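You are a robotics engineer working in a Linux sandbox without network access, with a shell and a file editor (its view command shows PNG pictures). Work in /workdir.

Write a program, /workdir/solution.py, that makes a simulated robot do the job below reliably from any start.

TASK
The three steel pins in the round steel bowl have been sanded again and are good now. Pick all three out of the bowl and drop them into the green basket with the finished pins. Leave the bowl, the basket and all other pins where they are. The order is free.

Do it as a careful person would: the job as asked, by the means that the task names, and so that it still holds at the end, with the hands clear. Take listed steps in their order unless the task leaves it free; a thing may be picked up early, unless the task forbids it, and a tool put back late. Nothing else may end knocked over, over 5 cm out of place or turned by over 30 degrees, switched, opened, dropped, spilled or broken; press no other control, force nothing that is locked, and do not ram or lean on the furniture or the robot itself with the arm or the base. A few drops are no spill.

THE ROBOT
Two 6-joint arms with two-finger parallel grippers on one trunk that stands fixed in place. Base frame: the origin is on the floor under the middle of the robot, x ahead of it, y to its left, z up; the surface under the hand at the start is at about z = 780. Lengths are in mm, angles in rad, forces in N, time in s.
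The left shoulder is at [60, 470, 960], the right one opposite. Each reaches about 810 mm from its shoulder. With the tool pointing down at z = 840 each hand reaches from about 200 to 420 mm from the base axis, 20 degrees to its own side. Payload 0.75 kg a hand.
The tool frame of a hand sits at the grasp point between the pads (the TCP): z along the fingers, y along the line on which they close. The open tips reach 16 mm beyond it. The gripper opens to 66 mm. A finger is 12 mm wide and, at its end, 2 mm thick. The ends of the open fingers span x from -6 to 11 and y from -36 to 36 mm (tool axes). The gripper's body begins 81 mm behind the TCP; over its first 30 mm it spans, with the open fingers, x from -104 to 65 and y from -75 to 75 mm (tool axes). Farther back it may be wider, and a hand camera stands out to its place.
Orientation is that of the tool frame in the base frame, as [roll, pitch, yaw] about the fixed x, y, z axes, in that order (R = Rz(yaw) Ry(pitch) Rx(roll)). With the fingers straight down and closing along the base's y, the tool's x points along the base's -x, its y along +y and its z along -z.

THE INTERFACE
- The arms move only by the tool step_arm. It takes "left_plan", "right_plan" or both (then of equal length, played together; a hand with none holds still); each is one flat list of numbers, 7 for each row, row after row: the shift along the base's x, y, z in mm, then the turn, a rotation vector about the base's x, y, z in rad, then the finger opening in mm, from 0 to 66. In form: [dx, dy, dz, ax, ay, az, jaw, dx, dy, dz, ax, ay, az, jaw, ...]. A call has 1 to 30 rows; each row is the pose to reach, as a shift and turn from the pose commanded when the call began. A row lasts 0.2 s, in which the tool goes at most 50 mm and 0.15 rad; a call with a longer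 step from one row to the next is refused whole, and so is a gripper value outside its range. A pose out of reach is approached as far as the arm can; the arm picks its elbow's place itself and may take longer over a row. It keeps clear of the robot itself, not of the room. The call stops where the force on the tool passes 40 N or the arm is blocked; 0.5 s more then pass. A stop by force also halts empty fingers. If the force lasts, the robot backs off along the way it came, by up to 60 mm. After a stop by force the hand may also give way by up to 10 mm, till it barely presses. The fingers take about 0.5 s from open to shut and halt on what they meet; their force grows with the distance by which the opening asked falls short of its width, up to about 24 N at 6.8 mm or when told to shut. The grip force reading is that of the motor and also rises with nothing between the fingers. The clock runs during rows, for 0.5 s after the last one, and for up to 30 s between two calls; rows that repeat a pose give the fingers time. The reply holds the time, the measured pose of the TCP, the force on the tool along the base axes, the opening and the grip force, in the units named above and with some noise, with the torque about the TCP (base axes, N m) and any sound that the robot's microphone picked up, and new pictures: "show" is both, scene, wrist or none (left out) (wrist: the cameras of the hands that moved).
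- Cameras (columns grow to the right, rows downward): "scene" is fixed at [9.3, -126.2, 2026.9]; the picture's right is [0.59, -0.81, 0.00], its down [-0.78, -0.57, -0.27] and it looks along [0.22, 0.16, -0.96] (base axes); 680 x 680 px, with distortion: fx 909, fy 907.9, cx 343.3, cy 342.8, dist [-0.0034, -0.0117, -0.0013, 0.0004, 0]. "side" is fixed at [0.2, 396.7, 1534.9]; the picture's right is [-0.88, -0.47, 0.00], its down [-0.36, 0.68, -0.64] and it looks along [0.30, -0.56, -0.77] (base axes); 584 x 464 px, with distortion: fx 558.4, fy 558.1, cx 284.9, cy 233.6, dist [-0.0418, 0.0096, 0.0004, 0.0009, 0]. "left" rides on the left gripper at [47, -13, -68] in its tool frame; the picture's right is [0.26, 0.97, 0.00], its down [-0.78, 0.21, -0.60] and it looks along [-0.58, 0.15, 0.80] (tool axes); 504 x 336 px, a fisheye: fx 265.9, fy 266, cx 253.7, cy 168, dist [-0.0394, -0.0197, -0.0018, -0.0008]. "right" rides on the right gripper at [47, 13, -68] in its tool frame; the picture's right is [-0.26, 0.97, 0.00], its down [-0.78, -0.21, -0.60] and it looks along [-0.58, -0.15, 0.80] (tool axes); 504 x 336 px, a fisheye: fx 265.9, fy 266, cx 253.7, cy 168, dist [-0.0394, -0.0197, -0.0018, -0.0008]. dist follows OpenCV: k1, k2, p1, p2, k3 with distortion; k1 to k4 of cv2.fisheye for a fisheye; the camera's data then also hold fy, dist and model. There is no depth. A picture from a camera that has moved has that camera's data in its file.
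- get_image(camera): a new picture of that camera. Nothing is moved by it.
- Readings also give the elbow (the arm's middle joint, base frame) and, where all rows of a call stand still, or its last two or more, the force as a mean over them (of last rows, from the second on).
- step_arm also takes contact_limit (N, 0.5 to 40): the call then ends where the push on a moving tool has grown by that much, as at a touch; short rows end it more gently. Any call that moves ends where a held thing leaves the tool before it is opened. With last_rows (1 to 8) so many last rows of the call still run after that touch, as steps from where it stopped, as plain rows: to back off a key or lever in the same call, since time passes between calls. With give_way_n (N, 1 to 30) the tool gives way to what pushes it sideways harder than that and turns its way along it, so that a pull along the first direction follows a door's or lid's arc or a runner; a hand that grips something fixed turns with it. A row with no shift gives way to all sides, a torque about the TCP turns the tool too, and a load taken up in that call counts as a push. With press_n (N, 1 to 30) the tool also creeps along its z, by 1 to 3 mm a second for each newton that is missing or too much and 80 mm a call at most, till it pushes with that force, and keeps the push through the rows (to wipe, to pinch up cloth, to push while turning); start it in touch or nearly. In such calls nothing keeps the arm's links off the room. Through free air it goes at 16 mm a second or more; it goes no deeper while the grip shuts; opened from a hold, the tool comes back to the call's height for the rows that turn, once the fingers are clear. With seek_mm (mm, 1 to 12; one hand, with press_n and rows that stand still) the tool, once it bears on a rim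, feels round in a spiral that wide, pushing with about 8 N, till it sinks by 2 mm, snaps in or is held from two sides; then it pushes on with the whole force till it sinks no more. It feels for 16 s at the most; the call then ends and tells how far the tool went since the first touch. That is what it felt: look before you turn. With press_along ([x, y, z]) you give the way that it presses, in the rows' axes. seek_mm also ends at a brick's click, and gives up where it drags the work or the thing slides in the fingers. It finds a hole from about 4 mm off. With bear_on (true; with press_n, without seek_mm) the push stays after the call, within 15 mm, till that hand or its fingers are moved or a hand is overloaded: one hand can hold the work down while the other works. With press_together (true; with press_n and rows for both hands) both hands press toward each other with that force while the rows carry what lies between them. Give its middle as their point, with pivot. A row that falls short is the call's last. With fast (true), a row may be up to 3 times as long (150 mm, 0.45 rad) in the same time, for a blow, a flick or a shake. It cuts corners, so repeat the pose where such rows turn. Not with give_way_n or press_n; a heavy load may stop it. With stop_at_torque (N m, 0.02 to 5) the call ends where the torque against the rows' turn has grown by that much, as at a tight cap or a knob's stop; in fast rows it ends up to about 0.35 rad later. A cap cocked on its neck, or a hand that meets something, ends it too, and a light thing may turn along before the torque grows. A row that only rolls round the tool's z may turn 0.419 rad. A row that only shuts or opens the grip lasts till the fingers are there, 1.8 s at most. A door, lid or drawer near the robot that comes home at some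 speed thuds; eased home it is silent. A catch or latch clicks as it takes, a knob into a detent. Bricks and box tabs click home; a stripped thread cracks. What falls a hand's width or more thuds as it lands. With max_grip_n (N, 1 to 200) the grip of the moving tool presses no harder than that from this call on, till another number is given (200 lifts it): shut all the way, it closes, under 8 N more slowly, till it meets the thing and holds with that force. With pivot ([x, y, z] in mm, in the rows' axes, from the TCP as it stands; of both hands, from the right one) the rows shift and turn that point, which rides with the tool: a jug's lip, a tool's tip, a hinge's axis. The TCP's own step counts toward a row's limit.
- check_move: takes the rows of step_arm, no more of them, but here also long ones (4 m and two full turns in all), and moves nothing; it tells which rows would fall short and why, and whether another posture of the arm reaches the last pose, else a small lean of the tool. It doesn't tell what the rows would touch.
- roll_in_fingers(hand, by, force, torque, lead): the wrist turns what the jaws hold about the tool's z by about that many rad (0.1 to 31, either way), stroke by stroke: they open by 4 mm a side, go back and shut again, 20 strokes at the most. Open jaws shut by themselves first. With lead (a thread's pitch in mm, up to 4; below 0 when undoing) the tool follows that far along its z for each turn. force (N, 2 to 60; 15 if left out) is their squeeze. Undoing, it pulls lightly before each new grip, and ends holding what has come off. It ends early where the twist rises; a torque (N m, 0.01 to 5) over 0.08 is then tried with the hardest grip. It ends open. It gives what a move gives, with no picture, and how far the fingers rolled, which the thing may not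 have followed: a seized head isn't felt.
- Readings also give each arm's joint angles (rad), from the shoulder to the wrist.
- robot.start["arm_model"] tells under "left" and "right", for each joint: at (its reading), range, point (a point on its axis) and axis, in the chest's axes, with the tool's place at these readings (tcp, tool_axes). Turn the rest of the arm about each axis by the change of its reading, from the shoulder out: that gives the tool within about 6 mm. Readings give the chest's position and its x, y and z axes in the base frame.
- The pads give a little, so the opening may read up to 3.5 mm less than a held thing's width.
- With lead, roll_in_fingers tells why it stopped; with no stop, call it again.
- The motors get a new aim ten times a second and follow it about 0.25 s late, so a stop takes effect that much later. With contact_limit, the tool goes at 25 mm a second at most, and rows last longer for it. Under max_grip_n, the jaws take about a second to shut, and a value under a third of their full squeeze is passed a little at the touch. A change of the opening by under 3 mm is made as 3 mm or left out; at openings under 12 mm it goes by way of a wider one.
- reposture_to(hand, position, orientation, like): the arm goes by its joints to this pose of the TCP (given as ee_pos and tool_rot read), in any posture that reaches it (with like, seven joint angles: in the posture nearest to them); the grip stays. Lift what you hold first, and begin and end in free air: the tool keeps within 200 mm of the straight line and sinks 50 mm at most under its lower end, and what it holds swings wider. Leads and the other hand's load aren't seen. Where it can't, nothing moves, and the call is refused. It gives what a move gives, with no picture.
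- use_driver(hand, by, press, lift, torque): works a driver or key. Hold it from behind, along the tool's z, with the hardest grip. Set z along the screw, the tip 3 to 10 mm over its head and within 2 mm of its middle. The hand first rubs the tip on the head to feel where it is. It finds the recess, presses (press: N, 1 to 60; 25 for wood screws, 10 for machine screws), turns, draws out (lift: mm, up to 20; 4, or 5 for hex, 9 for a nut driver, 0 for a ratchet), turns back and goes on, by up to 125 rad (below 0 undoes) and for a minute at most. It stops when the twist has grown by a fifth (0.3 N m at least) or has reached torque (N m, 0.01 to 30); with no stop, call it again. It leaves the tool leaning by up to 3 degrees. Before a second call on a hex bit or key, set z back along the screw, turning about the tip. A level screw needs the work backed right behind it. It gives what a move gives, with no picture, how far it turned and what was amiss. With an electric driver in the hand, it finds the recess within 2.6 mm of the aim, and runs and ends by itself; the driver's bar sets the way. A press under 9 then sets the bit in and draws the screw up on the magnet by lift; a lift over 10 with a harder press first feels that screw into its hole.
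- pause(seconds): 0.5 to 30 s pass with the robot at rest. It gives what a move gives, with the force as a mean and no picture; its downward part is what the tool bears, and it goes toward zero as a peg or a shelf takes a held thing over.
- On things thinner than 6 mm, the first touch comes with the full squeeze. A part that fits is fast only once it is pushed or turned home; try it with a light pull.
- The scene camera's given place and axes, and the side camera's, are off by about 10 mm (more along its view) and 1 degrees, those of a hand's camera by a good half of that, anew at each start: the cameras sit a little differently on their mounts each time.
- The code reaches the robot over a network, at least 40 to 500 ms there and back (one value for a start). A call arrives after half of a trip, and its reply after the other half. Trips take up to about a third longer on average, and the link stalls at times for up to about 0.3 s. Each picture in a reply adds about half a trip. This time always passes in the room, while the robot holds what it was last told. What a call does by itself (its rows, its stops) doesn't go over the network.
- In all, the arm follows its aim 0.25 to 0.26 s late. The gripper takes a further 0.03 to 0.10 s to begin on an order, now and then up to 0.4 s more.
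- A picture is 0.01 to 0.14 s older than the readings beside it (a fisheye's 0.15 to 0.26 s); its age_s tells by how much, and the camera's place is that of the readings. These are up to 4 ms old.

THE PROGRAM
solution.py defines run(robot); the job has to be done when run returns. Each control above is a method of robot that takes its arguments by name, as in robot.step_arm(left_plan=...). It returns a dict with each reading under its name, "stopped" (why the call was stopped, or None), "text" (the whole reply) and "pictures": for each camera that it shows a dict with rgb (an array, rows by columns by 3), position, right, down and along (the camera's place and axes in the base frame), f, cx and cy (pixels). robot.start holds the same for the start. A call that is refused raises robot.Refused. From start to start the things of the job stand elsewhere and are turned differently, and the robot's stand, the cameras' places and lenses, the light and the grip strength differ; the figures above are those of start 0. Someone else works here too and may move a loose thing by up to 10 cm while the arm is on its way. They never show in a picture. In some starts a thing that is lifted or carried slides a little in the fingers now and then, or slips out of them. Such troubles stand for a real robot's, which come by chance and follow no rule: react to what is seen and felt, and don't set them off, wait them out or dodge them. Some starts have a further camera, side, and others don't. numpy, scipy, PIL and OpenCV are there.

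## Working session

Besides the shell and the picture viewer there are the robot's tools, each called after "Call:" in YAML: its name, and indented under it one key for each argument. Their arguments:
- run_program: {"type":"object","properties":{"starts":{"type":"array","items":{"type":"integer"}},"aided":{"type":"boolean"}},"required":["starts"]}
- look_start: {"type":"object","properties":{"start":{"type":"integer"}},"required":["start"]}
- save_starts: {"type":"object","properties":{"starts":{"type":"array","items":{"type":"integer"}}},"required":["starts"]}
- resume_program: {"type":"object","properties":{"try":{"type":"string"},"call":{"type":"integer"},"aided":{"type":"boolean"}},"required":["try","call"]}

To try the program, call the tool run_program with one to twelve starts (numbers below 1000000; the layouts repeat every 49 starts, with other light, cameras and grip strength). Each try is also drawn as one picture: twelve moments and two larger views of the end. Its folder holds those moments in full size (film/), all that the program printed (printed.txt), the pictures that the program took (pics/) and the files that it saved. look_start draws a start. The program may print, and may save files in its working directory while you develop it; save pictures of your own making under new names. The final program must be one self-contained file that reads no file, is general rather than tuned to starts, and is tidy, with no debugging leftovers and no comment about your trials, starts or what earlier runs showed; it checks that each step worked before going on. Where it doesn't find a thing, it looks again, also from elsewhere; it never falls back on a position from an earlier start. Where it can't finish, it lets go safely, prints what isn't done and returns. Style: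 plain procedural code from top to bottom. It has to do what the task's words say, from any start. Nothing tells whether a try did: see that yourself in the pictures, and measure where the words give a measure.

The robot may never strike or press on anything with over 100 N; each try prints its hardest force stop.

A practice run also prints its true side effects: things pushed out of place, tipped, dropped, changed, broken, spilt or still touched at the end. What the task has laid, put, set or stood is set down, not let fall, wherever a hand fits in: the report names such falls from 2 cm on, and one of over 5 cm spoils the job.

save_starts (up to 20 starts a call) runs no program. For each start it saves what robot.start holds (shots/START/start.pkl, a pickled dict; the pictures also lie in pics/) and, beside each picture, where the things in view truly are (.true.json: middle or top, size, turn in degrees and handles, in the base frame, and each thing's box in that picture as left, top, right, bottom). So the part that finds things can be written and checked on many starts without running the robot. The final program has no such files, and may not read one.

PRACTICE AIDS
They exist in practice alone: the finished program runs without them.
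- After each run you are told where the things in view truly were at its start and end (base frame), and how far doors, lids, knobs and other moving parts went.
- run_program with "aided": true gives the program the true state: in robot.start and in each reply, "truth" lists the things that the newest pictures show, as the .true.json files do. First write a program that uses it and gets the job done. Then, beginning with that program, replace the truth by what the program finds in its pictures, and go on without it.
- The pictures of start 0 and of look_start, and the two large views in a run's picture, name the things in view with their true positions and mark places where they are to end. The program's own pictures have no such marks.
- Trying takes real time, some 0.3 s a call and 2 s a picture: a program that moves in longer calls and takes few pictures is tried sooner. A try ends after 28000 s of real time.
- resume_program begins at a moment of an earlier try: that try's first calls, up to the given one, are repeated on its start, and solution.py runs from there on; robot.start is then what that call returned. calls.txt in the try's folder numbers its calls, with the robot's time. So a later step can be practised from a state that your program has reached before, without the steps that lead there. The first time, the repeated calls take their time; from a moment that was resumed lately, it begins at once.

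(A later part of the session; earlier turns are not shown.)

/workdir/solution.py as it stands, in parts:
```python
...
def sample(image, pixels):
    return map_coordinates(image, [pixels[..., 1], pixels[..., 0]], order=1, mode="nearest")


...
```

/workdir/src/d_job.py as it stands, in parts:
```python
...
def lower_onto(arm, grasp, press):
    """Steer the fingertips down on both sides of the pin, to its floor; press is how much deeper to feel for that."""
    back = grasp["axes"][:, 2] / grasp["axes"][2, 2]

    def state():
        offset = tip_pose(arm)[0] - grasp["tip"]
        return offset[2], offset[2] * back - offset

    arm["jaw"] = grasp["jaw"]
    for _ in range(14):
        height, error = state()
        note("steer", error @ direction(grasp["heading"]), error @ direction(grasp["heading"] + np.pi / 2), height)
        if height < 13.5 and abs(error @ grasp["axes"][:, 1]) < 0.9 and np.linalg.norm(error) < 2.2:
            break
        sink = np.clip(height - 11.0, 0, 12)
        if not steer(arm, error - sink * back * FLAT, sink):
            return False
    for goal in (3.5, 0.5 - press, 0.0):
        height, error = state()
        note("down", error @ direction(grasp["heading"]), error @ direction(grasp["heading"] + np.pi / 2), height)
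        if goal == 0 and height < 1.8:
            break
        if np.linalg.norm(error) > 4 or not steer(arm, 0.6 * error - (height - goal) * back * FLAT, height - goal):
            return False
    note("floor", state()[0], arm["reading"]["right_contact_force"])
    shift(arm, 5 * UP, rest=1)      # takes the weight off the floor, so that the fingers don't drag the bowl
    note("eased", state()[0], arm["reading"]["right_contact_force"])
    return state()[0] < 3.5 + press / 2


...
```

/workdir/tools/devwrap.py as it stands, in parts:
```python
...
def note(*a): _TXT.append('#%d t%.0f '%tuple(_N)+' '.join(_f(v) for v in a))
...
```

Call:
run_program:
  starts: [18,50,53,54,55,56]

```text
start 18: the program ran to its end; ended at 140 s after 91 calls; force stops 0; side effects: none; picture: runs/011_start18/film.png
truly, at the start (base frame, mm): rejected pin middle [296.0, -102.0, 788.0], turned -82.0 degrees; green basket middle [358.0, 193.0, 817.0], turned 15.0 degrees; rejected pin middle [310.0, -107.0, 788.0], turned 95.0 degrees; rejected pin middle [324.0, -105.0, 788.0], turned -96.0 degrees; rough pin middle [415.0, -245.0, 800.0], turned -138.0 degrees; rough pin middle [403.0, -234.0, 793.0], turned 30.0 degrees; rough pin middle [389.0, -259.0, 795.0], turned -165.0 degrees; rough pin middle [393.0, -268.0, 796.0], turned -170.0 degrees; rough pin middle [428.0, -249.0, 798.0], turned 120.0 degrees; rough pin middle [422.0, -258.0, 797.0], turned -93.0 degrees; rough pin middle [443.0, -202.0, 797.0], turned 99.0 degrees; rough pin middle [412.0, -241.0, 792.0], turned 56.0 degrees; rough pin middle [409.0, -258.0, 793.0], turned -72.0 degrees; rough pin middle [450.0, -233.0, 799.0], turned -2.0 degrees; rough pin middle [439.0, -227.0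, 796.0], turned 30.0 degrees; rough pin middle [357.0, -257.0, 788.0], turned -153.0 degrees
truly, at the end (base frame, mm): rejected pin middle [333.0, 65.0, 787.0], turned -118.0 degrees; green basket middle [358.0, 193.0, 817.0], turned 15.0 degrees; rejected pin middle [357.0, 69.0, 787.0], turned 60.0 degrees; rejected pin middle [325.0, 94.0, 787.0], turned -117.0 degrees; on-off key middle [289.0, 469.0, 817.0], slid to -0.0 (shut 0.0, open 2.0); tare key middle [282.0, 505.0, 817.0], slid to -0.0 (shut 0.0, open 2.0); sanding sponge middle [305.0, -372.0, 793.0]; parts scale middle [342.0, 537.0, 802.0], turned -80.0 degrees; rough pin middle [390.0, -381.0, 784.0], turned 125.0 degrees; rough pin middle [371.0, -343.0, 784.0], turned 83.0 degrees; rough pin middle [388.0, -365.0, 784.0], turned -47.0 degrees; rough pin middle [393.0, -353.0, 784.0], turned 128.0 degrees; rough pin middle [429.0, -435.0, 784.0], turned 35.0 degrees; rough pin middle [418.0, -379.0, 784.0], turned 59.0 degrees; rough pin middle [415.0, -368.0, 784.0], turned 47.0 degrees; rough pin middle [412.0, -344.0, 784.0], turned 80.0 degrees
truly, parts that move: on-off key slides from 0 (shut) to 2 (open) mm: -0 at the start, -0 to -0 on the way, -0 at the end; tare key slides from 0 (shut) to 2 (open) mm: -0 at the start, -0 to -0 on the way, -0 at the end
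Done: all three pins are in the basket.

start 50: the program ran to its end; ended at 166 s after 91 calls; force stops 0; side effects: none; picture: runs/011_start50/film.png
truly, at the start (base frame, mm): rejected pin middle [346.0, -52.0, 788.0], turned -82.0 degrees; green basket middle [479.0, 239.0, 817.0], turned 5.0 degrees; rejected pin middle [360.0, -57.0, 788.0], turned 95.0 degrees; rejected pin middle [374.0, -55.0, 788.0], turned -96.0 degrees; steel bowl middle [360.0, -55.0, 809.0], turned -90.0 degrees; finished pin middle [456.0, 228.0, 787.0], turned 85.0 degrees; finished pin middle [444.0, 254.0, 787.0], turned 8.0 degrees; finished pin middle [501.0, 247.0, 787.0], turned -49.0 degrees; rough pin middle [416.0, -125.0, 784.0], turned -156.0 degrees; rough pin middle [402.0, -191.0, 784.0], turned 62.0 degrees; finished pin middle [527.0, 229.0, 787.0], turned 108.0 degrees; rough pin middle [407.0, -207.0, 788.0], turned -153.0 degrees; rough pin middle [410.0, -219.0, 784.0], turned -146.0 degrees; rough pin middle [439.0, -209.0, 795.0], turned -165.0 degrees; rough pin middle [426.0, -204.0, 784.0], turned -32.0 degrees; rough pin middle [453.0, -184.0, 793.0], turned 30.0 degrees
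truly, at the end (base frame, mm): rejected pin middle [427.0, 119.0, 787.0], turned -124.0 degrees; green basket middle [479.0, 239.0, 817.0], turned 4.0 degrees; rejected pin middle [443.0, 123.0, 787.0], turned 55.0 degrees; rejected pin middle [456.0, 123.0, 787.0], turned -127.0 degrees; on-off key middle [339.0, 519.0, 817.0], slid to -0.0 (shut 0.0, open 2.0); tare key middle [332.0, 555.0, 817.0], slid to -0.0 (shut 0.0, open 2.0); sanding sponge middle [355.0, -322.0, 793.0]; parts scale middle [392.0, 587.0, 802.0], turned -80.0 degrees; pink rag middle [409.0, -590.0, 783.0], its own corners [[355.0, -546.0, 781.0], [353.0, -551.0, 783.0], [354.0, -553.0, 784.0], [357.0, -548.0, 787.0]], 27% lying open; rough pin middle [440.0, -331.0, 784.0], turned 125.0 degrees; rough pin middle [438.0, -315.0, 784.0], turned -47.0 degrees; rough pin middle [421.0, -293.0, 784.0], turned 83.0 degrees; rough pin middle [479.0, -385.0, 784.0], turned 35.0 degrees; rough pin middle [443.0, -303.0, 784.0], turned 128.0 degrees; rough pin middle [468.0, -329.0, 784.0], turned 59.0 degrees; rough pin middle [465.0, -318.0, 784.0], turned 47.0 degrees
truly, parts that move: on-off key slides from 0 (shut) to 2 (open) mm: -0 at the start, -0 to -0 on the way, -0 at the end; tare key slides from 0 (shut) to 2 (open) mm: -0 at the start, -0 to -0 on the way, -0 at the end
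Done: all three pins are in the basket.

start 53: the program ran to its end; ended at 144 s after 91 calls; force stops 0; side effects: none; picture: runs/011_start53/film.png
truly, at the start (base frame, mm): rejected pin middle [296.0, -152.0, 788.0], turned -82.0 degrees; green basket middle [420.0, 71.0, 817.0], turned -94.0 degrees; rejected pin middle [310.0, -157.0, 788.0], turned 95.0 degrees; rejected pin middle [324.0, -155.0, 788.0], turned -96.0 degrees; finished pin middle [403.0, 25.0, 787.0], turned 10.0 degrees; finished pin middle [412.0, 96.0, 787.0], turned -14.0 degrees; finished pin middle [425.0, 48.0, 787.0], turned -147.0 degrees; finished pin middle [440.0, 104.0, 787.0], turned -90.0 degrees; rough pin middle [393.0, -318.0, 796.0], turned -170.0 degrees; rough pin middle [425.0, -380.0, 791.0], turned 178.0 degrees; rough pin middle [414.0, -343.0, 791.0], turned 60.0 degrees; rough pin middle [389.0, -309.0, 795.0], turned -165.0 degrees; rough pin middle [425.0, -353.0, 791.0], turned -148.0 degrees; rough pin middle [394.0, -349.0, 789.0], turned -104.0 degrees; rough pin middle [415.0, -295.0, 800.0], turned -138.0 degrees; rough pin middle [422.0, -308.0, 797.0], turned -93.0 degrees
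truly, at the end (base frame, mm): rejected pin middle [308.0, 30.0, 787.0], turned -119.0 degrees; green basket middle [420.0, 71.0, 817.0], turned -94.0 degrees; rejected pin middle [348.0, 26.0, 787.0], turned 58.0 degrees; rejected pin middle [327.0, 27.0, 787.0], turned -120.0 degrees; tare key middle [282.0, 455.0, 817.0], slid to -0.0 (shut 0.0, open 2.0); on-off key middle [289.0, 419.0, 817.0], slid to -0.0 (shut 0.0, open 2.0); sanding sponge middle [305.0, -422.0, 793.0]; parts scale middle [342.0, 487.0, 802.0], turned -80.0 degrees; rough pin middle [371.0, -393.0, 784.0], turned 83.0 degrees; rough pin middle [388.0, -415.0, 784.0], turned -47.0 degrees; rough pin middle [390.0, -431.0, 784.0], turned 125.0 degrees; rough pin middle [393.0, -403.0, 784.0], turned 128.0 degrees; rough pin middle [398.0, -379.0, 784.0], turned -161.0 degrees; rough pin middle [389.0, -360.0, 784.0], turned -79.0 degrees; rough pin middle [415.0, -418.0, 784.0], turned 47.0 degrees; rough pin middle [378.0, -339.0, 784.0], turned 9.0 degrees
truly, parts that move: tare key slides from 0 (shut) to 2 (open) mm: -0 at the start, -0 to -0 on the way, -0 at the end; on-off key slides from 0 (shut) to 2 (open) mm: -0 at the start, -0 to -0 on the way, -0 at the end
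Done: all three pins are in the basket.

start 54: the program ran to its end; ended at 134 s after 92 calls; force stops 0; side effects: none; picture: runs/011_start54/film.png
truly, at the start (base frame, mm): rejected pin middle [296.0, -102.0, 788.0], turned -82.0 degrees; green basket middle [462.0, 121.0, 817.0], turned 90.0 degrees; rejected pin middle [310.0, -107.0, 788.0], turned 95.0 degrees; rejected pin middle [324.0, -105.0, 788.0], turned -96.0 degrees; rough pin middle [415.0, -246.0, 800.0], turned -138.0 degrees; rough pin middle [403.0, -234.0, 793.0], turned 30.0 degrees; rough pin middle [389.0, -259.0, 795.0], turned -165.0 degrees; rough pin middle [392.0, -268.0, 796.0], turned -170.0 degrees; rough pin middle [443.0, -202.0, 797.0], turned 99.0 degrees; rough pin middle [428.0, -249.0, 798.0], turned 120.0 degrees; rough pin middle [421.0, -258.0, 797.0], turned -93.0 degrees; rough pin middle [412.0, -241.0, 792.0], turned 56.0 degrees; rough pin middle [409.0, -258.0, 793.0], turned -72.0 degrees; rough pin middle [450.0, -233.0, 799.0], turned -2.0 degrees; rough pin middle [439.0, -227.0, 796.0], turned 30.0 degrees; rough pin middle [357.0, -257.0, 788.0], turned -153.0 degrees
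truly, at the end (base frame, mm): rejected pin middle [347.0, 67.0, 787.0], turned -120.0 degrees; green basket middle [462.0, 121.0, 817.0], turned 90.0 degrees; rejected pin middle [386.0, 68.0, 787.0], turned 57.0 degrees; rejected pin middle [368.0, 69.0, 787.0], turned -122.0 degrees; on-off key middle [289.0, 469.0, 817.0], slid to -0.0 (shut 0.0, open 2.0); tare key middle [282.0, 505.0, 817.0], slid to -0.0 (shut 0.0, open 2.0); sanding sponge middle [305.0, -372.0, 793.0]; parts scale middle [342.0, 537.0, 802.0], turned -80.0 degrees; rough pin middle [390.0, -381.0, 784.0], turned 125.0 degrees; rough pin middle [388.0, -365.0, 784.0], turned -47.0 degrees; rough pin middle [371.0, -343.0, 784.0], turned 83.0 degrees; rough pin middle [393.0, -353.0, 784.0], turned 128.0 degrees; rough pin middle [429.0, -435.0, 784.0], turned 35.0 degrees; rough pin middle [418.0, -380.0, 784.0], turned 59.0 degrees; rough pin middle [415.0, -368.0, 784.0], turned 47.0 degrees; rough pin middle [412.0, -344.0, 784.0], turned 80.0 degrees
truly, parts that move: on-off key slides from 0 (shut) to 2 (open) mm: -0 at the start, -0 to -0 on the way, -0 at the end; tare key slides from 0 (shut) to 2 (open) mm: -0 at the start, -0 to -0 on the way, -0 at the end
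Done: all three pins are in the basket.

start 55: the program ran to its end; ended at 151 s after 88 calls; force stops 0; side effects: none; picture: runs/011_start55/film.png
truly, at the start (base frame, mm): rejected pin middle [296.0, -152.0, 788.0], turned -82.0 degrees; green basket middle [481.0, 90.0, 817.0], turned 77.0 degrees; rejected pin middle [310.0, -157.0, 788.0], turned 95.0 degrees; rejected pin middle [324.0, -155.0, 788.0], turned -96.0 degrees; steel bowl middle [310.0, -155.0, 809.0], turned -90.0 degrees; finished pin middle [456.0, 61.0, 787.0], turned 81.0 degrees; finished pin middle [485.0, 64.0, 787.0], turned 158.0 degrees; finished pin middle [480.0, 113.0, 787.0], turned 24.0 degrees; finished pin middle [505.0, 132.0, 787.0], turned -179.0 degrees; open pin bag middle [558.0, -169.0, 881.0]; rough pin middle [366.0, -225.0, 784.0], turned -156.0 degrees; rough pin middle [352.0, -291.0, 784.0], turned 62.0 degrees; rough pin middle [357.0, -307.0, 788.0], turned -153.0 degrees; rough pin middle [389.0, -309.0, 795.0], turned -165.0 degrees; rough pin middle [403.0, -284.0, 793.0], turned 30.0 degrees; rough pin middle [392.0, -318.0, 796.0], turned -170.0 degrees
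truly, at the end (base frame, mm): rejected pin middle [356.0, 48.0, 787.0], turned -122.0 degrees; green basket middle [481.0, 90.0, 817.0], turned 77.0 degrees; rejected pin middle [396.0, 41.0, 787.0], turned 56.0 degrees; rejected pin middle [375.0, 44.0, 787.0], turned -123.0 degrees; tare key middle [282.0, 455.0, 817.0], slid to -0.0 (shut 0.0, open 2.0); on-off key middle [289.0, 419.0, 817.0], slid to -0.0 (shut 0.0, open 2.0); sanding sponge middle [305.0, -422.0, 793.0]; parts scale middle [342.0, 487.0, 802.0], turned -80.0 degrees; rough pin middle [371.0, -393.0, 784.0], turned 83.0 degrees; rough pin middle [388.0, -415.0, 784.0], turned -47.0 degrees; rough pin middle [390.0, -431.0, 784.0], turned 125.0 degrees; rough pin middle [393.0, -403.0, 784.0], turned 128.0 degrees; rough pin middle [398.0, -379.0, 784.0], turned -161.0 degrees; rough pin middle [389.0, -360.0, 784.0], turned -79.0 degrees; rough pin middle [415.0, -418.0, 784.0], turned 47.0 degrees; rough pin middle [377.0, -339.0, 784.0], turned 9.0 degrees
truly, parts that move: tare key slides from 0 (shut) to 2 (open) mm: -0 at the start, -0 to -0 on the way, -0 at the end; on-off key slides from 0 (shut) to 2 (open) mm: -0 at the start, -0 to -0 on the way, -0 at the end
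Done: all three pins are in the basket.

start 56: the program ran to its end; ended at 134 s after 91 calls; force stops 0; side effects: none; picture: runs/011_start56/film.png
truly, at the start (base frame, mm): rejected pin middle [346.0, -102.0, 788.0], turned -82.0 degrees; green basket middle [408.0, 231.0, 817.0], turned -98.0 degrees; rejected pin middle [360.0, -107.0, 788.0], turned 95.0 degrees; rejected pin middle [374.0, -105.0, 788.0], turned -96.0 degrees; finished pin middle [387.0, 187.0, 787.0], turned 5.0 degrees; finished pin middle [411.0, 208.0, 787.0], turned -152.0 degrees; steel bowl middle [360.0, -105.0, 809.0], turned -90.0 degrees; finished pin middle [402.0, 256.0, 787.0], turned -18.0 degrees; finished pin middle [431.0, 262.0, 787.0], turned -94.0 degrees; rough pin middle [416.0, -175.0, 784.0], turned -156.0 degrees; rough pin middle [402.0, -241.0, 784.0], turned 62.0 degrees; rough pin middle [407.0, -257.0, 788.0], turned -153.0 degrees; rough pin middle [452.0, -212.0, 784.0], turned 36.0 degrees; rough pin middle [438.0, -236.0, 784.0], turned -9.0 degrees; rough pin middle [453.0, -234.0, 793.0], turned 30.0 degrees; rough pin middle [426.0, -254.0, 784.0], turned -32.0 degrees
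truly, at the end (base frame, mm): rejected pin middle [281.0, 188.0, 787.0], turned -114.0 degrees; green basket middle [408.0, 231.0, 817.0], turned -98.0 degrees; rejected pin middle [298.0, 185.0, 787.0], turned 67.0 degrees; rejected pin middle [311.0, 182.0, 787.0], turned -115.0 degrees; on-off key middle [339.0, 469.0, 817.0], slid to -0.0 (shut 0.0, open 2.0); tare key middle [332.0, 505.0, 817.0], slid to -0.0 (shut 0.0, open 2.0); sanding sponge middle [355.0, -372.0, 793.0]; parts scale middle [392.0, 537.0, 802.0], turned -80.0 degrees; rough pin middle [421.0, -343.0, 784.0], turned 83.0 degrees; rough pin middle [440.0, -381.0, 784.0], turned 125.0 degrees; rough pin middle [438.0, -365.0, 784.0], turned -47.0 degrees; rough pin middle [443.0, -353.0, 784.0], turned 128.0 degrees; rough pin middle [468.0, -379.0, 784.0], turned 59.0 degrees; rough pin middle [479.0, -435.0, 784.0], turned 35.0 degrees; rough pin middle [465.0, -368.0, 784.0], turned 47.0 degrees; rough pin middle [448.0, -329.0, 784.0], turned -161.0 degrees
truly, parts that move: on-off key slides from 0 (shut) to 2 (open) mm: -0 at the start, -0 to -0 on the way, -0 at the end; tare key slides from 0 (shut) to 2 (open) mm: -0 at the start, -0 to -0 on the way, -0 at the end
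Done: all three pins are in the basket.
```

```bash
cd /workdir && for s in 18 50 53 54 55 56; do echo == $s; grep " lean\|floor\|eased\|shut\|count\|!!" runs/011_start$s/notes.txt | cut -d' ' -f3- | cut -c1-100 | paste -sd'|' | sed 's/|floor/\nfloor/g'; done
```

```text
== 18
lean [-1.3 -0.9 -0.9] [309.6 -105.5 835.1] [2.9 6.0] 259|count 4 0 0 0 [0.0 0.0 0.0]
floor 0.88 (1.10, -0.80, 7.50)|eased 0.88 (2.30, 3.40, 1.40)|shut 5.00 0.78 16.50 9.15 0.00|count 4 1 1 0 [0.1 0.0 0.0]
floor 1.27 (3.40, 2.50, 8.30)|eased 1.27 (2.60, 3.30, 3.20)|shut 5.00 1.17 14.50 21.50 0.00|count 4 2 2 0 [-0.2 0.1 0.0]
floor 0.90 (0.10, 0.50, 8.50)|eased 0.80 (-1.00, -0.90, 2.40)|shut 5.00 0.52 18.00 6.38 7.00|count 4 3 3 0 [-3.4 0.1 0.0]
== 50
lean [-4.9 -2.5 -0.5] [357.2 -49.7 838.8] [4.2 11.5] 213|count 4 0 0 0 [0.0 0.0 0.0]
floor 1.15 (-3.20, -5.10, 4.00)|eased 0.96 (-4.10, -6.10, 0.90)|shut 5.20 0.97 14.50 9.85 0.00|count 4 1 1 0 [2.3 0.2 0.0]
floor 0.86 (3.20, 3.00, 5.10)|eased 0.77 (-5.00, -6.30, 0.60)|shut 5.20 0.68 14.50 21.50 0.00|count 4 2 2 0 [2.1 0.0 0.0]
floor 0.77 (2.80, 3.00, 5.80)|eased 0.67 (-1.00, -1.60, 1.90)|shut 5.20 0.81 18.00 10.66 0.00|count 4 3 3 0 [2.2 0.3 0.0]
== 53
lean [-1.1 -2.0 -1.9] [309.9 -154.2 837.7] [3.2 5.6] 226|count 4 0 0 0 [0.0 0.0 0.0]
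floor 0.92 (3.00, 2.70, 6.50)|eased 0.33 (5.40, 5.60, 1.20)|shut 5.20 -0.15 14.50 9.30 0.00|count 4 1 1 0 [0.4 0.5 0.0]
floor -0.28 (1.90, 3.40, 6.00)|eased -0.28 (3.80, 5.30, 1.60)|shut 5.20 -0.15 14.50 9.31 0.00|count 4 2 2 0 [0.1 0.3 0.0]
floor 0.54 (0.80, 0.70, 6.70)|eased 0.54 (2.60, 1.00, 1.20)|shut 5.20 0.73 18.00 19.33 0.00|count 4 3 3 0 [-4.6 0.4 0.0]
== 54
lean [-3.3 -4.5 3.8] [308.4 -106.5 838.2] [3.8 7.2] 217|count 4 0 0 0 [0.0 0.0 0.0]
floor 1.11 (1.70, 3.00, 6.70)|eased 1.01 (0.90, 2.80, 3.00)|shut 5.30 0.61 14.50 9.37 0.00|count 4 1 1 0 [2.1 1.3 0.0]
floor 0.84 (0.10, 2.90, 7.50)|eased 0.85 (0.80, 1.20, 1.10)|shut 5.30 0.75 14.50 9.37 0.00|count 4 2 2 0 [-0.5 0.3 0.0]
floor 1.10 (2.10, 2.50, 7.40)|eased 1.10 (-0.20, 0.00, 1.70)|shut 5.30 1.11 18.00 19.33 0.00|count 4 3 3 0 [-3.7 0.9 0.0]
== 55
lean [-2.2 -0.0 -2.0] [308.7 -152.6 835.3] [5.0 8.8] 252|count 4 0 0 0 [0.0 0.0 0.0]
floor 0.68 (1.10, 3.30, 8.30)|eased 0.58 (1.10, 2.20, 1.70)|shut 5.10 0.32 14.50 9.36 0.00|count 4 1 1 0 [0.4 0.5 0.0]
floor 1.27 (2.80, 1.70, 6.70)|eased 0.89 (1.30, 1.90, 0.90)|shut 5.10 0.69 14.50 9.35 0.00|count 4 2 2 0 [-0.2 0.3 0.0]
floor 0.80 (-1.00, -0.40, 7.00)|eased 0.71 (-1.00, -1.20, 1.20)|shut 5.10 0.61 18.00 21.43 0.00|count 4 3 3 0 [-0.0 0.5 0.0]
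== 56
lean [-1.8 -3.9 1.2] [360.4 -109.5 836.1] [4.8 7.6] 268|count 4 0 0 0 [0.0 0.0 0.0]
floor 0.83 (2.10, 2.30, 5.30)|eased 0.53 (1.80, 2.70, 0.90)|shut 5.20 0.34 14.50 9.77 0.00|count 4 1 1 0 [1.2 0.9 0.0]
floor 1.24 (1.50, 1.00, 5.20)|eased 0.65 (-2.00, -1.20, 0.80)|shut 5.20 0.45 14.50 21.50 0.00|count 4 2 2 0 [-1.5 0.5 0.0]
floor 0.55 (-0.60, 0.40, 5.80)|eased 0.45 (3.10, 4.00, 3.10)|shut 5.20 0.27 18.00 9.31 0.00|count 4 3 3 0 [-1.3 0.1 0.0]
```

```bash
cd /workdir && sed -i 's/shift(arm, 5 \* UP, rest=1) /shift(arm, 7 * UP, rest=1) /' src/d_job.py && cat > tools/hook_slip.py <<'E'

# dev hook: pins fall out of the fingers
import random as _r, os as _os
_r.seed(_os.urandom(8))
_SL={"n":0,"plan":{}}
_SL["plan"]={k:(kind,_r.uniform(*span)) for k,(kind,span) in zip(_r.sample([1,2,3],2),[("lift",(0.3,1.0)),("carry",(0.15,0.65))])}
class _Slip:
    def __init__(s,r): s.r=r; s.start=r.start; s.Refused=r.Refused; s.held=False; s.pos=None
    def __getattr__(s,n): return getattr(s.r,n)
    def step_arm(s,**k):
        if "right_plan" not in k: return s.r.step_arm(**k)
        p=np.array(k["right_plan"]).reshape(-1,7)
        kind="lift" if p[-1,2]>60 else "carry" if np.hypot(*p[-1,:2])>80 else None
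        want=_SL["plan"].get(_SL["n"])
        if s.held and want and want[0]==kind:
            del _SL["plan"][_SL["n"]]
            end=p[-1]*want[1]; m=max(2,int(len(p)*want[1])+1)
            q=np.array([end*(i+1)/m for i in range(m)]+[end]*5); q[:,6]=0; q[m+1:m+3,6]=14
            out=dict(s.r.step_arm(right_plan=[float(v) for v in q.ravel()])); out["stopped"]="dev slip"
            note("SLIP",kind,want[1],out["right_ee_pos"],out["right_opening"]); s.held=False
            return out
        out=s.r.step_arm(**k)
        held=p[-1,6]==0 and out["right_opening"]>1.5
        if held and not s.held: _SL["n"]+=1
        s.held=held
        return out
_run0=run
def run(robot): _run0(_Slip(robot))
_TRACE=("pick","deliver","put_back","seek_lost_pins","lower_onto","seek_bowl")
E
cat src/[a-d]_*.py tools/hook_slip.py tools/devwrap.py > solution.py; python3 -c "import solution"; grep -c side runs/011_start*/calls.txt; ls runs/011_start*/pics/000_side.png
```

```text
runs/011_start18/calls.txt:0
runs/011_start50/calls.txt:0
runs/011_start53/calls.txt:0
runs/011_start54/calls.txt:0
runs/011_start55/calls.txt:0
runs/011_start56/calls.txt:0
runs/011_start18/pics/000_side.png
runs/011_start50/pics/000_side.png
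runs/011_start53/pics/000_side.png
runs/011_start54/pics/000_side.png
runs/011_start55/pics/000_side.png
runs/011_start56/pics/000_side.png
```

Call:
run_program:
  starts: [57,58,59,60,61,62]

```text
start 57: the program ran to its end; ended at 222 s after 123 calls; force stops 0; side effects: none; picture: runs/012_start57/film.png
truly, at the start (base frame, mm): rejected pin middle [296.0, -102.0, 788.0], turned -82.0 degrees; green basket middle [393.0, 179.0, 817.0], turned 92.0 degrees; rejected pin middle [310.0, -107.0, 788.0], turned 95.0 degrees; rejected pin middle [324.0, -105.0, 788.0], turned -96.0 degrees; steel bowl middle [310.0, -105.0, 809.0], turned -90.0 degrees; finished pin middle [376.0, 144.0, 787.0], turned 96.0 degrees; rough pin middle [366.0, -175.0, 784.0], turned -156.0 degrees; finished pin middle [403.0, 155.0, 787.0], turned 172.0 degrees; rough pin middle [352.0, -241.0, 784.0], turned 62.0 degrees; rough pin middle [403.0, -234.0, 793.0], turned 30.0 degrees; rough pin middle [357.0, -257.0, 788.0], turned -153.0 degrees; rough pin middle [415.0, -245.0, 800.0], turned -138.0 degrees; rough pin middle [389.0, -259.0, 795.0], turned -165.0 degrees; rough pin middle [402.0, -212.0, 784.0], turned 36.0 degrees; finished pin middle [386.0, 201.0, 787.0], turned 39.0 degrees; rough pin middle [388.0, -236.0, 784.0], turned -9.0 degrees
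truly, at the end (base frame, mm): rejected pin middle [286.0, 3.0, 818.0], turned -98.0 degrees; green basket middle [393.0, 179.0, 817.0], turned 92.0 degrees; rejected pin middle [305.0, 129.0, 787.0], turned 67.0 degrees; rejected pin middle [281.0, 123.0, 787.0], turned -112.0 degrees; on-off key middle [289.0, 469.0, 817.0], slid to -0.0 (shut 0.0, open 2.0); tare key middle [282.0, 505.0, 817.0], slid to -0.0 (shut 0.0, open 2.0); sanding sponge middle [305.0, -372.0, 793.0]; parts scale middle [342.0, 537.0, 802.0], turned -80.0 degrees; rough pin middle [390.0, -381.0, 784.0], turned 125.0 degrees; rough pin middle [371.0, -343.0, 784.0], turned 83.0 degrees; rough pin middle [388.0, -365.0, 784.0], turned -47.0 degrees; rough pin middle [393.0, -353.0, 784.0], turned 128.0 degrees; rough pin middle [418.0, -379.0, 784.0], turned 59.0 degrees; rough pin middle [429.0, -435.0, 784.0], turned 35.0 degrees; rough pin middle [415.0, -368.0, 784.0], turned 47.0 degrees; rough pin middle [412.0, -344.0, 784.0], turned 80.0 degrees
truly, parts that move: on-off key slides from 0 (shut) to 2 (open) mm: -0 at the start, -0 to -0 on the way, -0 at the end; tare key slides from 0 (shut) to 2 (open) mm: -0 at the start, -0 to -0 on the way, -0 at the end
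Not done: 2 of 3 pins are seen in the basket; the bowl is empty and no lost pin is in sight.

start 58: the program ran to its end; ended at 242 s after 121 calls; force stops 0; side effects: none; picture: runs/012_start58/film.png
truly, at the start (base frame, mm): rejected pin middle [346.0, -102.0, 788.0], turned -82.0 degrees; green basket middle [527.0, 161.0, 817.0], turned 91.0 degrees; rejected pin middle [360.0, -107.0, 788.0], turned 95.0 degrees; rejected pin middle [374.0, -105.0, 788.0], turned -96.0 degrees; steel bowl middle [360.0, -105.0, 809.0], turned -90.0 degrees; rough pin middle [416.0, -175.0, 784.0], turned -156.0 degrees; rough pin middle [402.0, -241.0, 784.0], turned 62.0 degrees; rough pin middle [407.0, -257.0, 788.0], turned -153.0 degrees; rough pin middle [453.0, -234.0, 793.0], turned 30.0 degrees; rough pin middle [438.0, -236.0, 784.0], turned -9.0 degrees; rough pin middle [439.0, -259.0, 795.0], turned -165.0 degrees; rough pin middle [410.0, -269.0, 784.0], turned -146.0 degrees; rough pin middle [426.0, -254.0, 784.0], turned -32.0 degrees; rough pin middle [452.0, -212.0, 784.0], turned 36.0 degrees; rough pin middle [442.0, -268.0, 796.0], turned -170.0 degrees; rough pin middle [465.0, -246.0, 800.0], turned -138.0 degrees
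truly, at the end (base frame, mm): rejected pin middle [382.0, -34.0, 784.0], turned -105.0 degrees; green basket middle [527.0, 161.0, 817.0], turned 91.0 degrees; rejected pin middle [411.0, 106.0, 787.0], turned 57.0 degrees; rejected pin middle [426.0, 107.0, 787.0], turned -123.0 degrees; on-off key middle [339.0, 469.0, 817.0], slid to -0.0 (shut 0.0, open 2.0); tare key middle [332.0, 505.0, 817.0], slid to -0.0 (shut 0.0, open 2.0); sanding sponge middle [355.0, -372.0, 793.0]; parts scale middle [392.0, 537.0, 802.0], turned -80.0 degrees; rough pin middle [421.0, -343.0, 784.0], turned 83.0 degrees; rough pin middle [440.0, -381.0, 784.0], turned 125.0 degrees; rough pin middle [438.0, -365.0, 784.0], turned -47.0 degrees; rough pin middle [443.0, -353.0, 784.0], turned 128.0 degrees; rough pin middle [468.0, -380.0, 784.0], turned 59.0 degrees; rough pin middle [465.0, -368.0, 784.0], turned 47.0 degrees; rough pin middle [479.0, -435.0, 784.0], turned 35.0 degrees; rough pin middle [448.0, -329.0, 784.0], turned -161.0 degrees
truly, parts that move: on-off key slides from 0 (shut) to 2 (open) mm: -0 at the start, -0 to -0 on the way, -0 at the end; tare key slides from 0 (shut) to 2 (open) mm: -0 at the start, -0 to -0 on the way, -0 at the end
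Not done: 2 of 3 pins are seen in the basket; the bowl is empty and no lost pin is in sight.

start 59: the program ran to its end; ended at 300 s after 171 calls; force stops 0; side effects: none; picture: runs/012_start59/film.png
truly, at the start (base frame, mm): rejected pin middle [346.0, -102.0, 788.0], turned -82.0 degrees; green basket middle [537.0, 125.0, 817.0], turned 87.0 degrees; rejected pin middle [360.0, -107.0, 788.0], turned 95.0 degrees; rejected pin middle [374.0, -105.0, 788.0], turned -96.0 degrees; rough pin middle [407.0, -257.0, 788.0], turned -153.0 degrees; rough pin middle [402.0, -241.0, 784.0], turned 62.0 degrees; rough pin middle [439.0, -259.0, 795.0], turned -165.0 degrees; steel bowl middle [360.0, -105.0, 809.0], turned -90.0 degrees; rough pin middle [443.0, -268.0, 796.0], turned -170.0 degrees; rough pin middle [453.0, -234.0, 793.0], turned 30.0 degrees; rough pin middle [465.0, -245.0, 800.0], turned -138.0 degrees; rough pin middle [410.0, -269.0, 784.0], turned -146.0 degrees; rough pin middle [426.0, -254.0, 784.0], turned -32.0 degrees; rough pin middle [416.0, -175.0, 784.0], turned -156.0 degrees; rough pin middle [431.0, -270.0, 787.0], turned 20.0 degrees; rough pin middle [438.0, -236.0, 784.0], turned -9.0 degrees
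truly, at the end (base frame, mm): rejected pin middle [410.0, 89.0, 787.0], turned -119.0 degrees; green basket middle [537.0, 125.0, 817.0], turned 87.0 degrees; rejected pin middle [423.0, 86.0, 787.0], turned -128.0 degrees; rejected pin middle [443.0, 47.0, 787.0], turned 180.0 degrees; on-off key middle [339.0, 469.0, 817.0], slid to -0.0 (shut 0.0, open 2.0); tare key middle [332.0, 505.0, 817.0], slid to -0.0 (shut 0.0, open 2.0); sanding sponge middle [355.0, -372.0, 793.0]; parts scale middle [392.0, 537.0, 802.0], turned -80.0 degrees; rough pin middle [440.0, -381.0, 784.0], turned 125.0 degrees; rough pin middle [421.0, -343.0, 784.0], turned 83.0 degrees; rough pin middle [438.0, -365.0, 784.0], turned -47.0 degrees; rough pin middle [443.0, -353.0, 784.0], turned 128.0 degrees; rough pin middle [479.0, -435.0, 784.0], turned 35.0 degrees; rough pin middle [468.0, -379.0, 784.0], turned 59.0 degrees; rough pin middle [465.0, -368.0, 784.0], turned 47.0 degrees; rough pin middle [448.0, -329.0, 784.0], turned -161.0 degrees
truly, parts that move: on-off key slides from 0 (shut) to 2 (open) mm: -0 at the start, -0 to -0 on the way, -0 at the end; tare key slides from 0 (shut) to 2 (open) mm: -0 at the start, -0 to -0 on the way, -0 at the end
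Done: all three pins are in the basket.

start 60: the program ran to its end; ended at 208 s after 124 calls; force stops 0; side effects: none; picture: runs/012_start60/film.png
truly, at the start (base frame, mm): rejected pin middle [296.0, -52.0, 788.0], turned -82.0 degrees; green basket middle [504.0, 172.0, 817.0], turned -97.0 degrees; rejected pin middle [310.0, -57.0, 788.0], turned 95.0 degrees; rejected pin middle [324.0, -55.0, 788.0], turned -96.0 degrees; steel bowl middle [310.0, -55.0, 809.0], turned -90.0 degrees; rough pin middle [366.0, -125.0, 784.0], turned -156.0 degrees; rough pin middle [352.0, -191.0, 784.0], turned 62.0 degrees; rough pin middle [357.0, -207.0, 788.0], turned -153.0 degrees; rough pin middle [389.0, -209.0, 795.0], turned -165.0 degrees; rough pin middle [403.0, -184.0, 793.0], turned 30.0 degrees; rough pin middle [388.0, -186.0, 784.0], turned -9.0 degrees; rough pin middle [415.0, -196.0, 800.0], turned -138.0 degrees; rough pin middle [392.0, -218.0, 796.0], turned -170.0 degrees; rough pin middle [376.0, -204.0, 784.0], turned -32.0 degrees; rough pin middle [360.0, -219.0, 784.0], turned -146.0 degrees; rough pin middle [402.0, -162.0, 784.0], turned 36.0 degrees
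truly, at the end (base frame, mm): rejected pin middle [358.0, -3.0, 784.0], turned -46.0 degrees; green basket middle [504.0, 172.0, 817.0], turned -97.0 degrees; rejected pin middle [411.0, 126.0, 787.0], turned 60.0 degrees; rejected pin middle [385.0, 127.0, 787.0], turned -118.0 degrees; on-off key middle [289.0, 519.0, 817.0], slid to -0.0 (shut 0.0, open 2.0); tare key middle [282.0, 555.0, 817.0], slid to -0.0 (shut 0.0, open 2.0); sanding sponge middle [305.0, -322.0, 793.0]; parts scale middle [342.0, 587.0, 802.0], turned -80.0 degrees; rough pin middle [390.0, -331.0, 784.0], turned 125.0 degrees; rough pin middle [429.0, -385.0, 784.0], turned 35.0 degrees; rough pin middle [388.0, -315.0, 784.0], turned -47.0 degrees; rough pin middle [371.0, -293.0, 784.0], turned 83.0 degrees; pink rag middle [358.0, -590.0, 783.0], its own corners [[305.0, -546.0, 781.0], [303.0, -551.0, 783.0], [304.0, -553.0, 784.0], [306.0, -548.0, 787.0]], 27% lying open; rough pin middle [418.0, -330.0, 784.0], turned 59.0 degrees; rough pin middle [393.0, -303.0, 784.0], turned 128.0 degrees; rough pin middle [415.0, -318.0, 784.0], turned 47.0 degrees
truly, parts that move: on-off key slides from 0 (shut) to 2 (open) mm: -0 at the start, -0 to -0 on the way, -0 at the end; tare key slides from 0 (shut) to 2 (open) mm: -0 at the start, -0 to -0 on the way, -0 at the end
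Not done: 2 of 3 pins are seen in the basket; the bowl is empty and no lost pin is in sight.

start 61: the program ran to its end; ended at 202 s after 126 calls; force stops 0; side effects: none; picture: runs/012_start61/film.png
truly, at the start (base frame, mm): rejected pin middle [296.0, -102.0, 788.0], turned -82.0 degrees; green basket middle [495.0, 142.0, 817.0], turned 86.0 degrees; rejected pin middle [310.0, -107.0, 788.0], turned 95.0 degrees; rejected pin middle [324.0, -105.0, 788.0], turned -96.0 degrees; steel bowl middle [310.0, -105.0, 809.0], turned -90.0 degrees; rough pin middle [366.0, -175.0, 784.0], turned -156.0 degrees; rough pin middle [352.0, -241.0, 784.0], turned 62.0 degrees; rough pin middle [357.0, -257.0, 788.0], turned -153.0 degrees; rough pin middle [389.0, -259.0, 795.0], turned -165.0 degrees; rough pin middle [403.0, -234.0, 793.0], turned 30.0 degrees; rough pin middle [415.0, -246.0, 800.0], turned -138.0 degrees; rough pin middle [392.0, -268.0, 796.0], turned -170.0 degrees; rough pin middle [388.0, -236.0, 784.0], turned -9.0 degrees; rough pin middle [376.0, -254.0, 784.0], turned -32.0 degrees; rough pin middle [402.0, -212.0, 784.0], turned 36.0 degrees; rough pin middle [412.0, -241.0, 792.0], turned 56.0 degrees
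truly, at the end (base frame, mm): rejected pin middle [368.0, 92.0, 787.0], turned -120.0 degrees; green basket middle [495.0, 142.0, 817.0], turned 86.0 degrees; rejected pin middle [390.0, 97.0, 787.0], turned 59.0 degrees; rejected pin middle [407.0, 98.0, 787.0], turned 57.0 degrees; on-off key middle [289.0, 469.0, 817.0], slid to -0.0 (shut 0.0, open 2.0); tare key middle [282.0, 505.0, 817.0], slid to -0.0 (shut 0.0, open 2.0); sanding sponge middle [305.0, -372.0, 793.0]; parts scale middle [342.0, 537.0, 802.0], turned -80.0 degrees; rough pin middle [390.0, -381.0, 784.0], turned 125.0 degrees; rough pin middle [388.0, -365.0, 784.0], turned -47.0 degrees; rough pin middle [371.0, -343.0, 784.0], turned 83.0 degrees; rough pin middle [393.0, -353.0, 784.0], turned 128.0 degrees; rough pin middle [429.0, -435.0, 784.0], turned 35.0 degrees; rough pin middle [418.0, -380.0, 784.0], turned 59.0 degrees; rough pin middle [415.0, -368.0, 784.0], turned 47.0 degrees; rough pin middle [412.0, -344.0, 784.0], turned 80.0 degrees
truly, parts that move: on-off key slides from 0 (shut) to 2 (open) mm: -0 at the start, -0 to -0 on the way, -0 at the end; tare key slides from 0 (shut) to 2 (open) mm: -0 at the start, -0 to -0 on the way, -0 at the end
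Done: all three pins are in the basket.

start 62: the program ran to its end; ended at 203 s after 125 calls; force stops 0; side effects: none; picture: runs/012_start62/film.png
truly, at the start (base frame, mm): rejected pin middle [296.0, -152.0, 788.0], turned -82.0 degrees; green basket middle [480.0, 74.0, 817.0], turned 93.0 degrees; rejected pin middle [310.0, -157.0, 788.0], turned 95.0 degrees; rejected pin middle [324.0, -155.0, 788.0], turned -96.0 degrees; steel bowl middle [310.0, -155.0, 809.0], turned -90.0 degrees; finished pin middle [464.0, 39.0, 787.0], turned 97.0 degrees; finished pin middle [473.0, 96.0, 787.0], turned 40.0 degrees; finished pin middle [491.0, 50.0, 787.0], turned 174.0 degrees; finished pin middle [491.0, 121.0, 787.0], turned -163.0 degrees; rough pin middle [366.0, -225.0, 784.0], turned -156.0 degrees; rough pin middle [352.0, -291.0, 784.0], turned 62.0 degrees; rough pin middle [357.0, -307.0, 788.0], turned -153.0 degrees; rough pin middle [403.0, -284.0, 793.0], turned 30.0 degrees; rough pin middle [389.0, -309.0, 795.0], turned -165.0 degrees; rough pin middle [415.0, -296.0, 800.0], turned -138.0 degrees; rough pin middle [392.0, -318.0, 796.0], turned -170.0 degrees
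truly, at the end (base frame, mm): rejected pin middle [365.0, 43.0, 787.0], turned 60.0 degrees; green basket middle [480.0, 74.0, 817.0], turned 93.0 degrees; rejected pin middle [394.0, 16.0, 787.0], turned 57.0 degrees; rejected pin middle [364.0, 8.0, 787.0], turned -121.0 degrees; tare key middle [282.0, 455.0, 817.0], slid to -0.0 (shut 0.0, open 2.0); on-off key middle [289.0, 419.0, 817.0], slid to -0.0 (shut 0.0, open 2.0); sanding sponge middle [305.0, -422.0, 793.0]; parts scale middle [342.0, 487.0, 802.0], turned -80.0 degrees; rough pin middle [371.0, -393.0, 784.0], turned 83.0 degrees; rough pin middle [388.0, -415.0, 784.0], turned -47.0 degrees; rough pin middle [390.0, -431.0, 784.0], turned 125.0 degrees; rough pin middle [393.0, -403.0, 784.0], turned 128.0 degrees; rough pin middle [398.0, -379.0, 784.0], turned -161.0 degrees; rough pin middle [389.0, -360.0, 784.0], turned -79.0 degrees; rough pin middle [415.0, -418.0, 784.0], turned 47.0 degrees; rough pin middle [377.0, -339.0, 784.0], turned 9.0 degrees
truly, parts that move: tare key slides from 0 (shut) to 2 (open) mm: -0 at the start, -0 to -0 on the way, -0 at the end; on-off key slides from 0 (shut) to 2 (open) mm: -0 at the start, -0 to -0 on the way, -0 at the end
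Done: all three pins are in the basket.
```

```bash
cd /workdir && for s in 57 58 60; do echo == $s; grep "SLIP\|pick \|deliver\|new_pins\|seek_lost" runs/012_start$s/notes.txt | cut -c1-200; tail -12 runs/012_start$s/notes.txt | cut -c1-220; done; ls runs/012_start*/pics/000_side.png
```

```text
== 57
#39 t52   . pick True
#41 t57 SLIP carry 0.49 (285.40, 5.50, 910.50) 0.00
#41 t57   . deliver False
#55 t80   . pick True
#61 t91   . deliver True
#76 t115   . pick True
#77 t118 SLIP lift 0.54 (304.40, -103.90, 851.50) 0.00
#77 t118   . deliver False
#94 t146   . pick True
#100 t157   . deliver True
#109 t175   . new_pins ({centre:[282.0 1.1 786.2] angle:1.26 match:0.56}, {centre:[277.0 9.5 786.2] angle:1.26 match:0.38})
#109 t175   . new_pins ({centre:[282.3 1.4 786.2] angle:1.30 match:0.57}, {centre:[277.3 10.4 786.2] angle:1.30 match:0.37})
#110 t175   . new_pins ({centre:[301.0 38.5 786.2] angle:1.39 match:0.71}, {centre:[309.0 43.5 786.2] angle:1.37 match:0.62})
#110 t175   . new_pins ({centre:[301.5 21.5 786.2] angle:1.25 match:0.34})
#122 t214   . seek_lost_pins ()
#116 t195   . find_pins ({centre:[267.5 7.1 786.2] angle:-0.03 match:0.67}, {centre:[301.0 3.6 786.2] angle:0.24 match:0.44})
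#116 t195   . find_pins ({centre:[276.0 16.1 786.2] angle:1.36 match:0.71}, {centre:[277.5 5.6 786.2] angle:-0.05 match:0.36})
#116 t195   . find_pins ({centre:[294.2 -0.3 819.2] angle:0.19 match:0.43})
#116 t195   . find_pins ({centre:[266.2 -0.8 819.2] angle:3.06 match:0.66}, {centre:[293.7 23.2 819.2] angle:0.11 match:0.40})
#116 t195   . find_pins ({centre:[284.2 7.7 819.2] angle:1.46 match:0.74}, {centre:[267.7 -0.8 819.2] angle:-0.04 match:0.63})
#122 t214   . find_pins ()
#122 t214   . find_pins ({centre:[294.0 29.6 786.2] angle:0.03 match:0.60})
#122 t214   . find_pins ()
#122 t214   . find_pins ({centre:[281.3 28.6 819.2] angle:-0.03 match:0.59}, {centre:[280.9 3.1 819.2] angle:1.75 match:0.43})
#122 t214   . find_pins ({centre:[287.7 24.6 819.2] angle:0.03 match:0.55}, {centre:[271.9 1.1 819.2] angle:2.73 match:0.35})
#122 t214   . find_pins ({centre:[283.9 5.7 819.2] angle:1.46 match:0.79})
#122 t214   . seek_lost_pins ()
== 58
#39 t61   . pick True
#41 t66 SLIP carry 0.48 (373.90, -14.40, 910.30) 0.00
#41 t66   . deliver False
#55 t93   . pick True
#61 t104   . deliver True
#75 t130   . pick True
#76 t134 SLIP lift 0.93 (370.20, -103.70, 885.10) 0.00
#76 t134   . deliver False
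#92 t162   . pick True
#98 t173   . deliver True
#107 t193   . new_pins ({centre:[384.9 -23.5 785.8] angle:1.03 match:0.39})
#107 t193   . new_pins ({centre:[385.3 -23.4 785.8] angle:0.98 match:0.39})
#108 t193   . new_pins ({centre:[373.9 -33.5 785.8] angle:1.37 match:0.72}, {centre:[349.9 -66.5 785.8] angle:2.66 match:0.59}, {centre:[351.6 -54.5 785.8] angle:3.06 match:0.62}, {centre:[380.9 -35.5
#108 t193   . new_pins ({centre:[373.3 -34.4 785.8] angle:1.39 match:0.71}, {centre:[349.4 -66.4 785.8] angle:2.64 match:0.59}, {centre:[351.3 -54.4 785.8] angle:3.04 match:0.61}, {centre:[381.3 -33.4
#120 t235   . seek_lost_pins ()
#114 t215   . find_pins ()
#114 t215   . find_pins ()
#114 t215   . find_pins ({centre:[377.7 -28.6 818.8] angle:1.33 match:0.65})
#114 t215   . find_pins ()
#114 t215   . find_pins ()
#120 t235   . find_pins ()
#120 t235   . find_pins ()
#120 t235   . find_pins ()
#120 t235   . find_pins ()
#120 t235   . find_pins ()
#120 t235   . find_pins ()
#120 t235   . seek_lost_pins ()
== 60
#39 t48   . pick True
#40 t51 SLIP lift 0.88 (291.70, -60.20, 881.80) 0.00
#40 t51   . deliver False
#57 t77   . pick True
#59 t82 SLIP carry 0.43 (350.50, 18.00, 924.80) 0.00
#59 t82   . deliver False
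#74 t105   . pick True
#80 t115   . deliver True
#95 t138   . pick True
#101 t147   . deliver True
#110 t166   . new_pins ()
#110 t166   . new_pins ()
#111 t166   . new_pins ({centre:[357.0 -8.2 783.0] angle:2.62 match:0.69}, {centre:[337.9 -40.2 783.0] angle:2.50 match:0.65}, {centre:[341.0 -31.2 783.0] angle:2.56 match:0.68})
#111 t166   . new_pins ({centre:[356.9 -8.3 783.0] angle:2.61 match:0.69}, {centre:[336.9 -39.3 783.0] angle:2.46 match:0.65}, {centre:[340.9 -31.3 783.0] angle:2.53 match:0.66})
#123 t202   . seek_lost_pins ()
#117 t183   . find_pins ()
#117 t183   . find_pins ()
#117 t183   . find_pins ()
#117 t183   . find_pins ()
#117 t183   . find_pins ()
#123 t202   . find_pins ()
#123 t202   . find_pins ()
#123 t202   . find_pins ()
#123 t202   . find_pins ()
#123 t202   . find_pins ()
#123 t202   . find_pins ()
#123 t202   . seek_lost_pins ()
runs/012_start57/pics/000_side.png
runs/012_start58/pics/000_side.png
runs/012_start59/pics/000_side.png
runs/012_start60/pics/000_side.png
runs/012_start61/pics/000_side.png
runs/012_start62/pics/000_side.png
```

```bash
cd /workdir && for s in 59 61 62; do echo == $s; grep "SLIP\|pick \|deliver\|new_pins\|seek_lost\|shut\|count" runs/012_start$s/notes.txt | cut -c1-200; done
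```

```text
== 59
#27 t33 count 4 0 0 0 [0.0 0.0 0.0]
#39 t57 shut 5.30 0.10 16.50 9.56 0.00
#39 t57   . pick True
#45 t69   . deliver True
#48 t72 count 4 1 1 0 [3.1 2.1 0.0]
#59 t94 shut 5.30 0.13 14.50 10.29 0.00
#59 t94   . pick True
#60 t97 SLIP lift 0.69 (372.00, -112.20, 861.20) 0.00
#60 t97   . deliver False
#64 t103 count 4 1 1 0 [3.6 2.3 0.0]
#78 t128 shut 5.30 0.85 14.50 21.50 0.00
#78 t128   . pick True
#80 t134 SLIP carry 0.30 (385.20, -51.20, 927.70) 0.00
#80 t134   . deliver False
#83 t138 count 4 1 1 0 [3.1 1.5 0.0]
#95 t161 shut 5.30 1.87 18.00 5.43 7.00
#95 t161   . pick True
#101 t172   . deliver True
#104 t176 count 4 2 2 0 [3.1 1.8 0.0]
#115 t197   . pick False
#119 t204 count 4 2 2 1 [3.0 0.7 0.0]
#130 t224   . pick False
#134 t231 count 4 2 2 2 [1.9 -0.7 0.0]
#145 t252   . pick False
#149 t258 count 4 2 2 3 [1.8 -0.7 0.0]
#161 t281 shut 5.30 3.80 18.00 5.80 14.00
#161 t281   . pick True
#167 t292   . deliver True
#170 t296 count 4 3 3 0 [1.4 -0.7 0.0]
== 61
#27 t30 count 4 0 0 0 [0.0 0.0 0.0]
#38 t50 shut 5.00 1.61 16.50 9.27 0.00
#38 t50   . pick True
#44 t61   . deliver True
#47 t65 count 4 1 1 0 [2.9 0.3 0.0]
#59 t85 shut 5.00 1.72 14.50 10.15 0.00
#59 t85   . pick True
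#61 t89 SLIP carry 0.20 (339.60, -68.70, 909.80) 0.00
#61 t89   . deliver False
#64 t93 count 4 1 1 0 [3.0 0.1 0.0]
#76 t114 shut 5.00 1.77 18.00 13.91 0.00
#76 t114   . pick True
#77 t117 SLIP lift 0.74 (305.60, -117.50, 869.80) 0.00
#77 t117   . deliver False
#81 t123 count 4 1 1 0 [2.7 -0.1 0.0]
#95 t146 shut 5.00 2.09 18.00 13.99 0.00
#95 t146   . pick True
#101 t157   . deliver True
#104 t161 count 4 2 2 0 [-2.7 -1.5 0.0]
#116 t183 shut 5.00 1.22 18.00 12.40 0.00
#116 t183   . pick True
#122 t195   . deliver True
#125 t199 count 4 3 3 0 [-7.5 -3.6 0.0]
== 62
#27 t31 count 4 0 0 0 [0.0 0.0 0.0]
#38 t52 shut 5.30 0.33 16.50 9.15 0.00
#38 t52   . pick True
#40 t57 SLIP carry 0.37 (315.60, -91.30, 909.80) 0.00
#40 t57   . deliver False
#43 t62 count 4 0 0 0 [0.1 0.3 0.0]
#56 t83 shut 5.30 0.56 14.50 9.71 0.00
#56 t83   . pick True
#62 t94   . deliver True
#65 t98 count 4 1 1 0 [0.1 0.0 0.0]
#77 t119 shut 5.30 0.23 18.00 19.29 0.00
#77 t119   . pick True
#78 t122 SLIP lift 0.82 (308.40, -158.60, 878.60) 0.00
#78 t122   . deliver False
#82 t128 count 4 1 1 0 [0.1 0.1 0.0]
#94 t149 shut 5.30 0.27 18.00 16.73 0.00
#94 t149   . pick True
#100 t160   . deliver True
#103 t164 count 4 2 2 0 [-1.2 0.5 0.0]
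#115 t184 shut 5.30 -0.29 18.00 9.09 0.00
#115 t184   . pick True
#121 t196   . deliver True
#124 t199 count 4 3 3 0 [-0.9 0.5 0.0]
```

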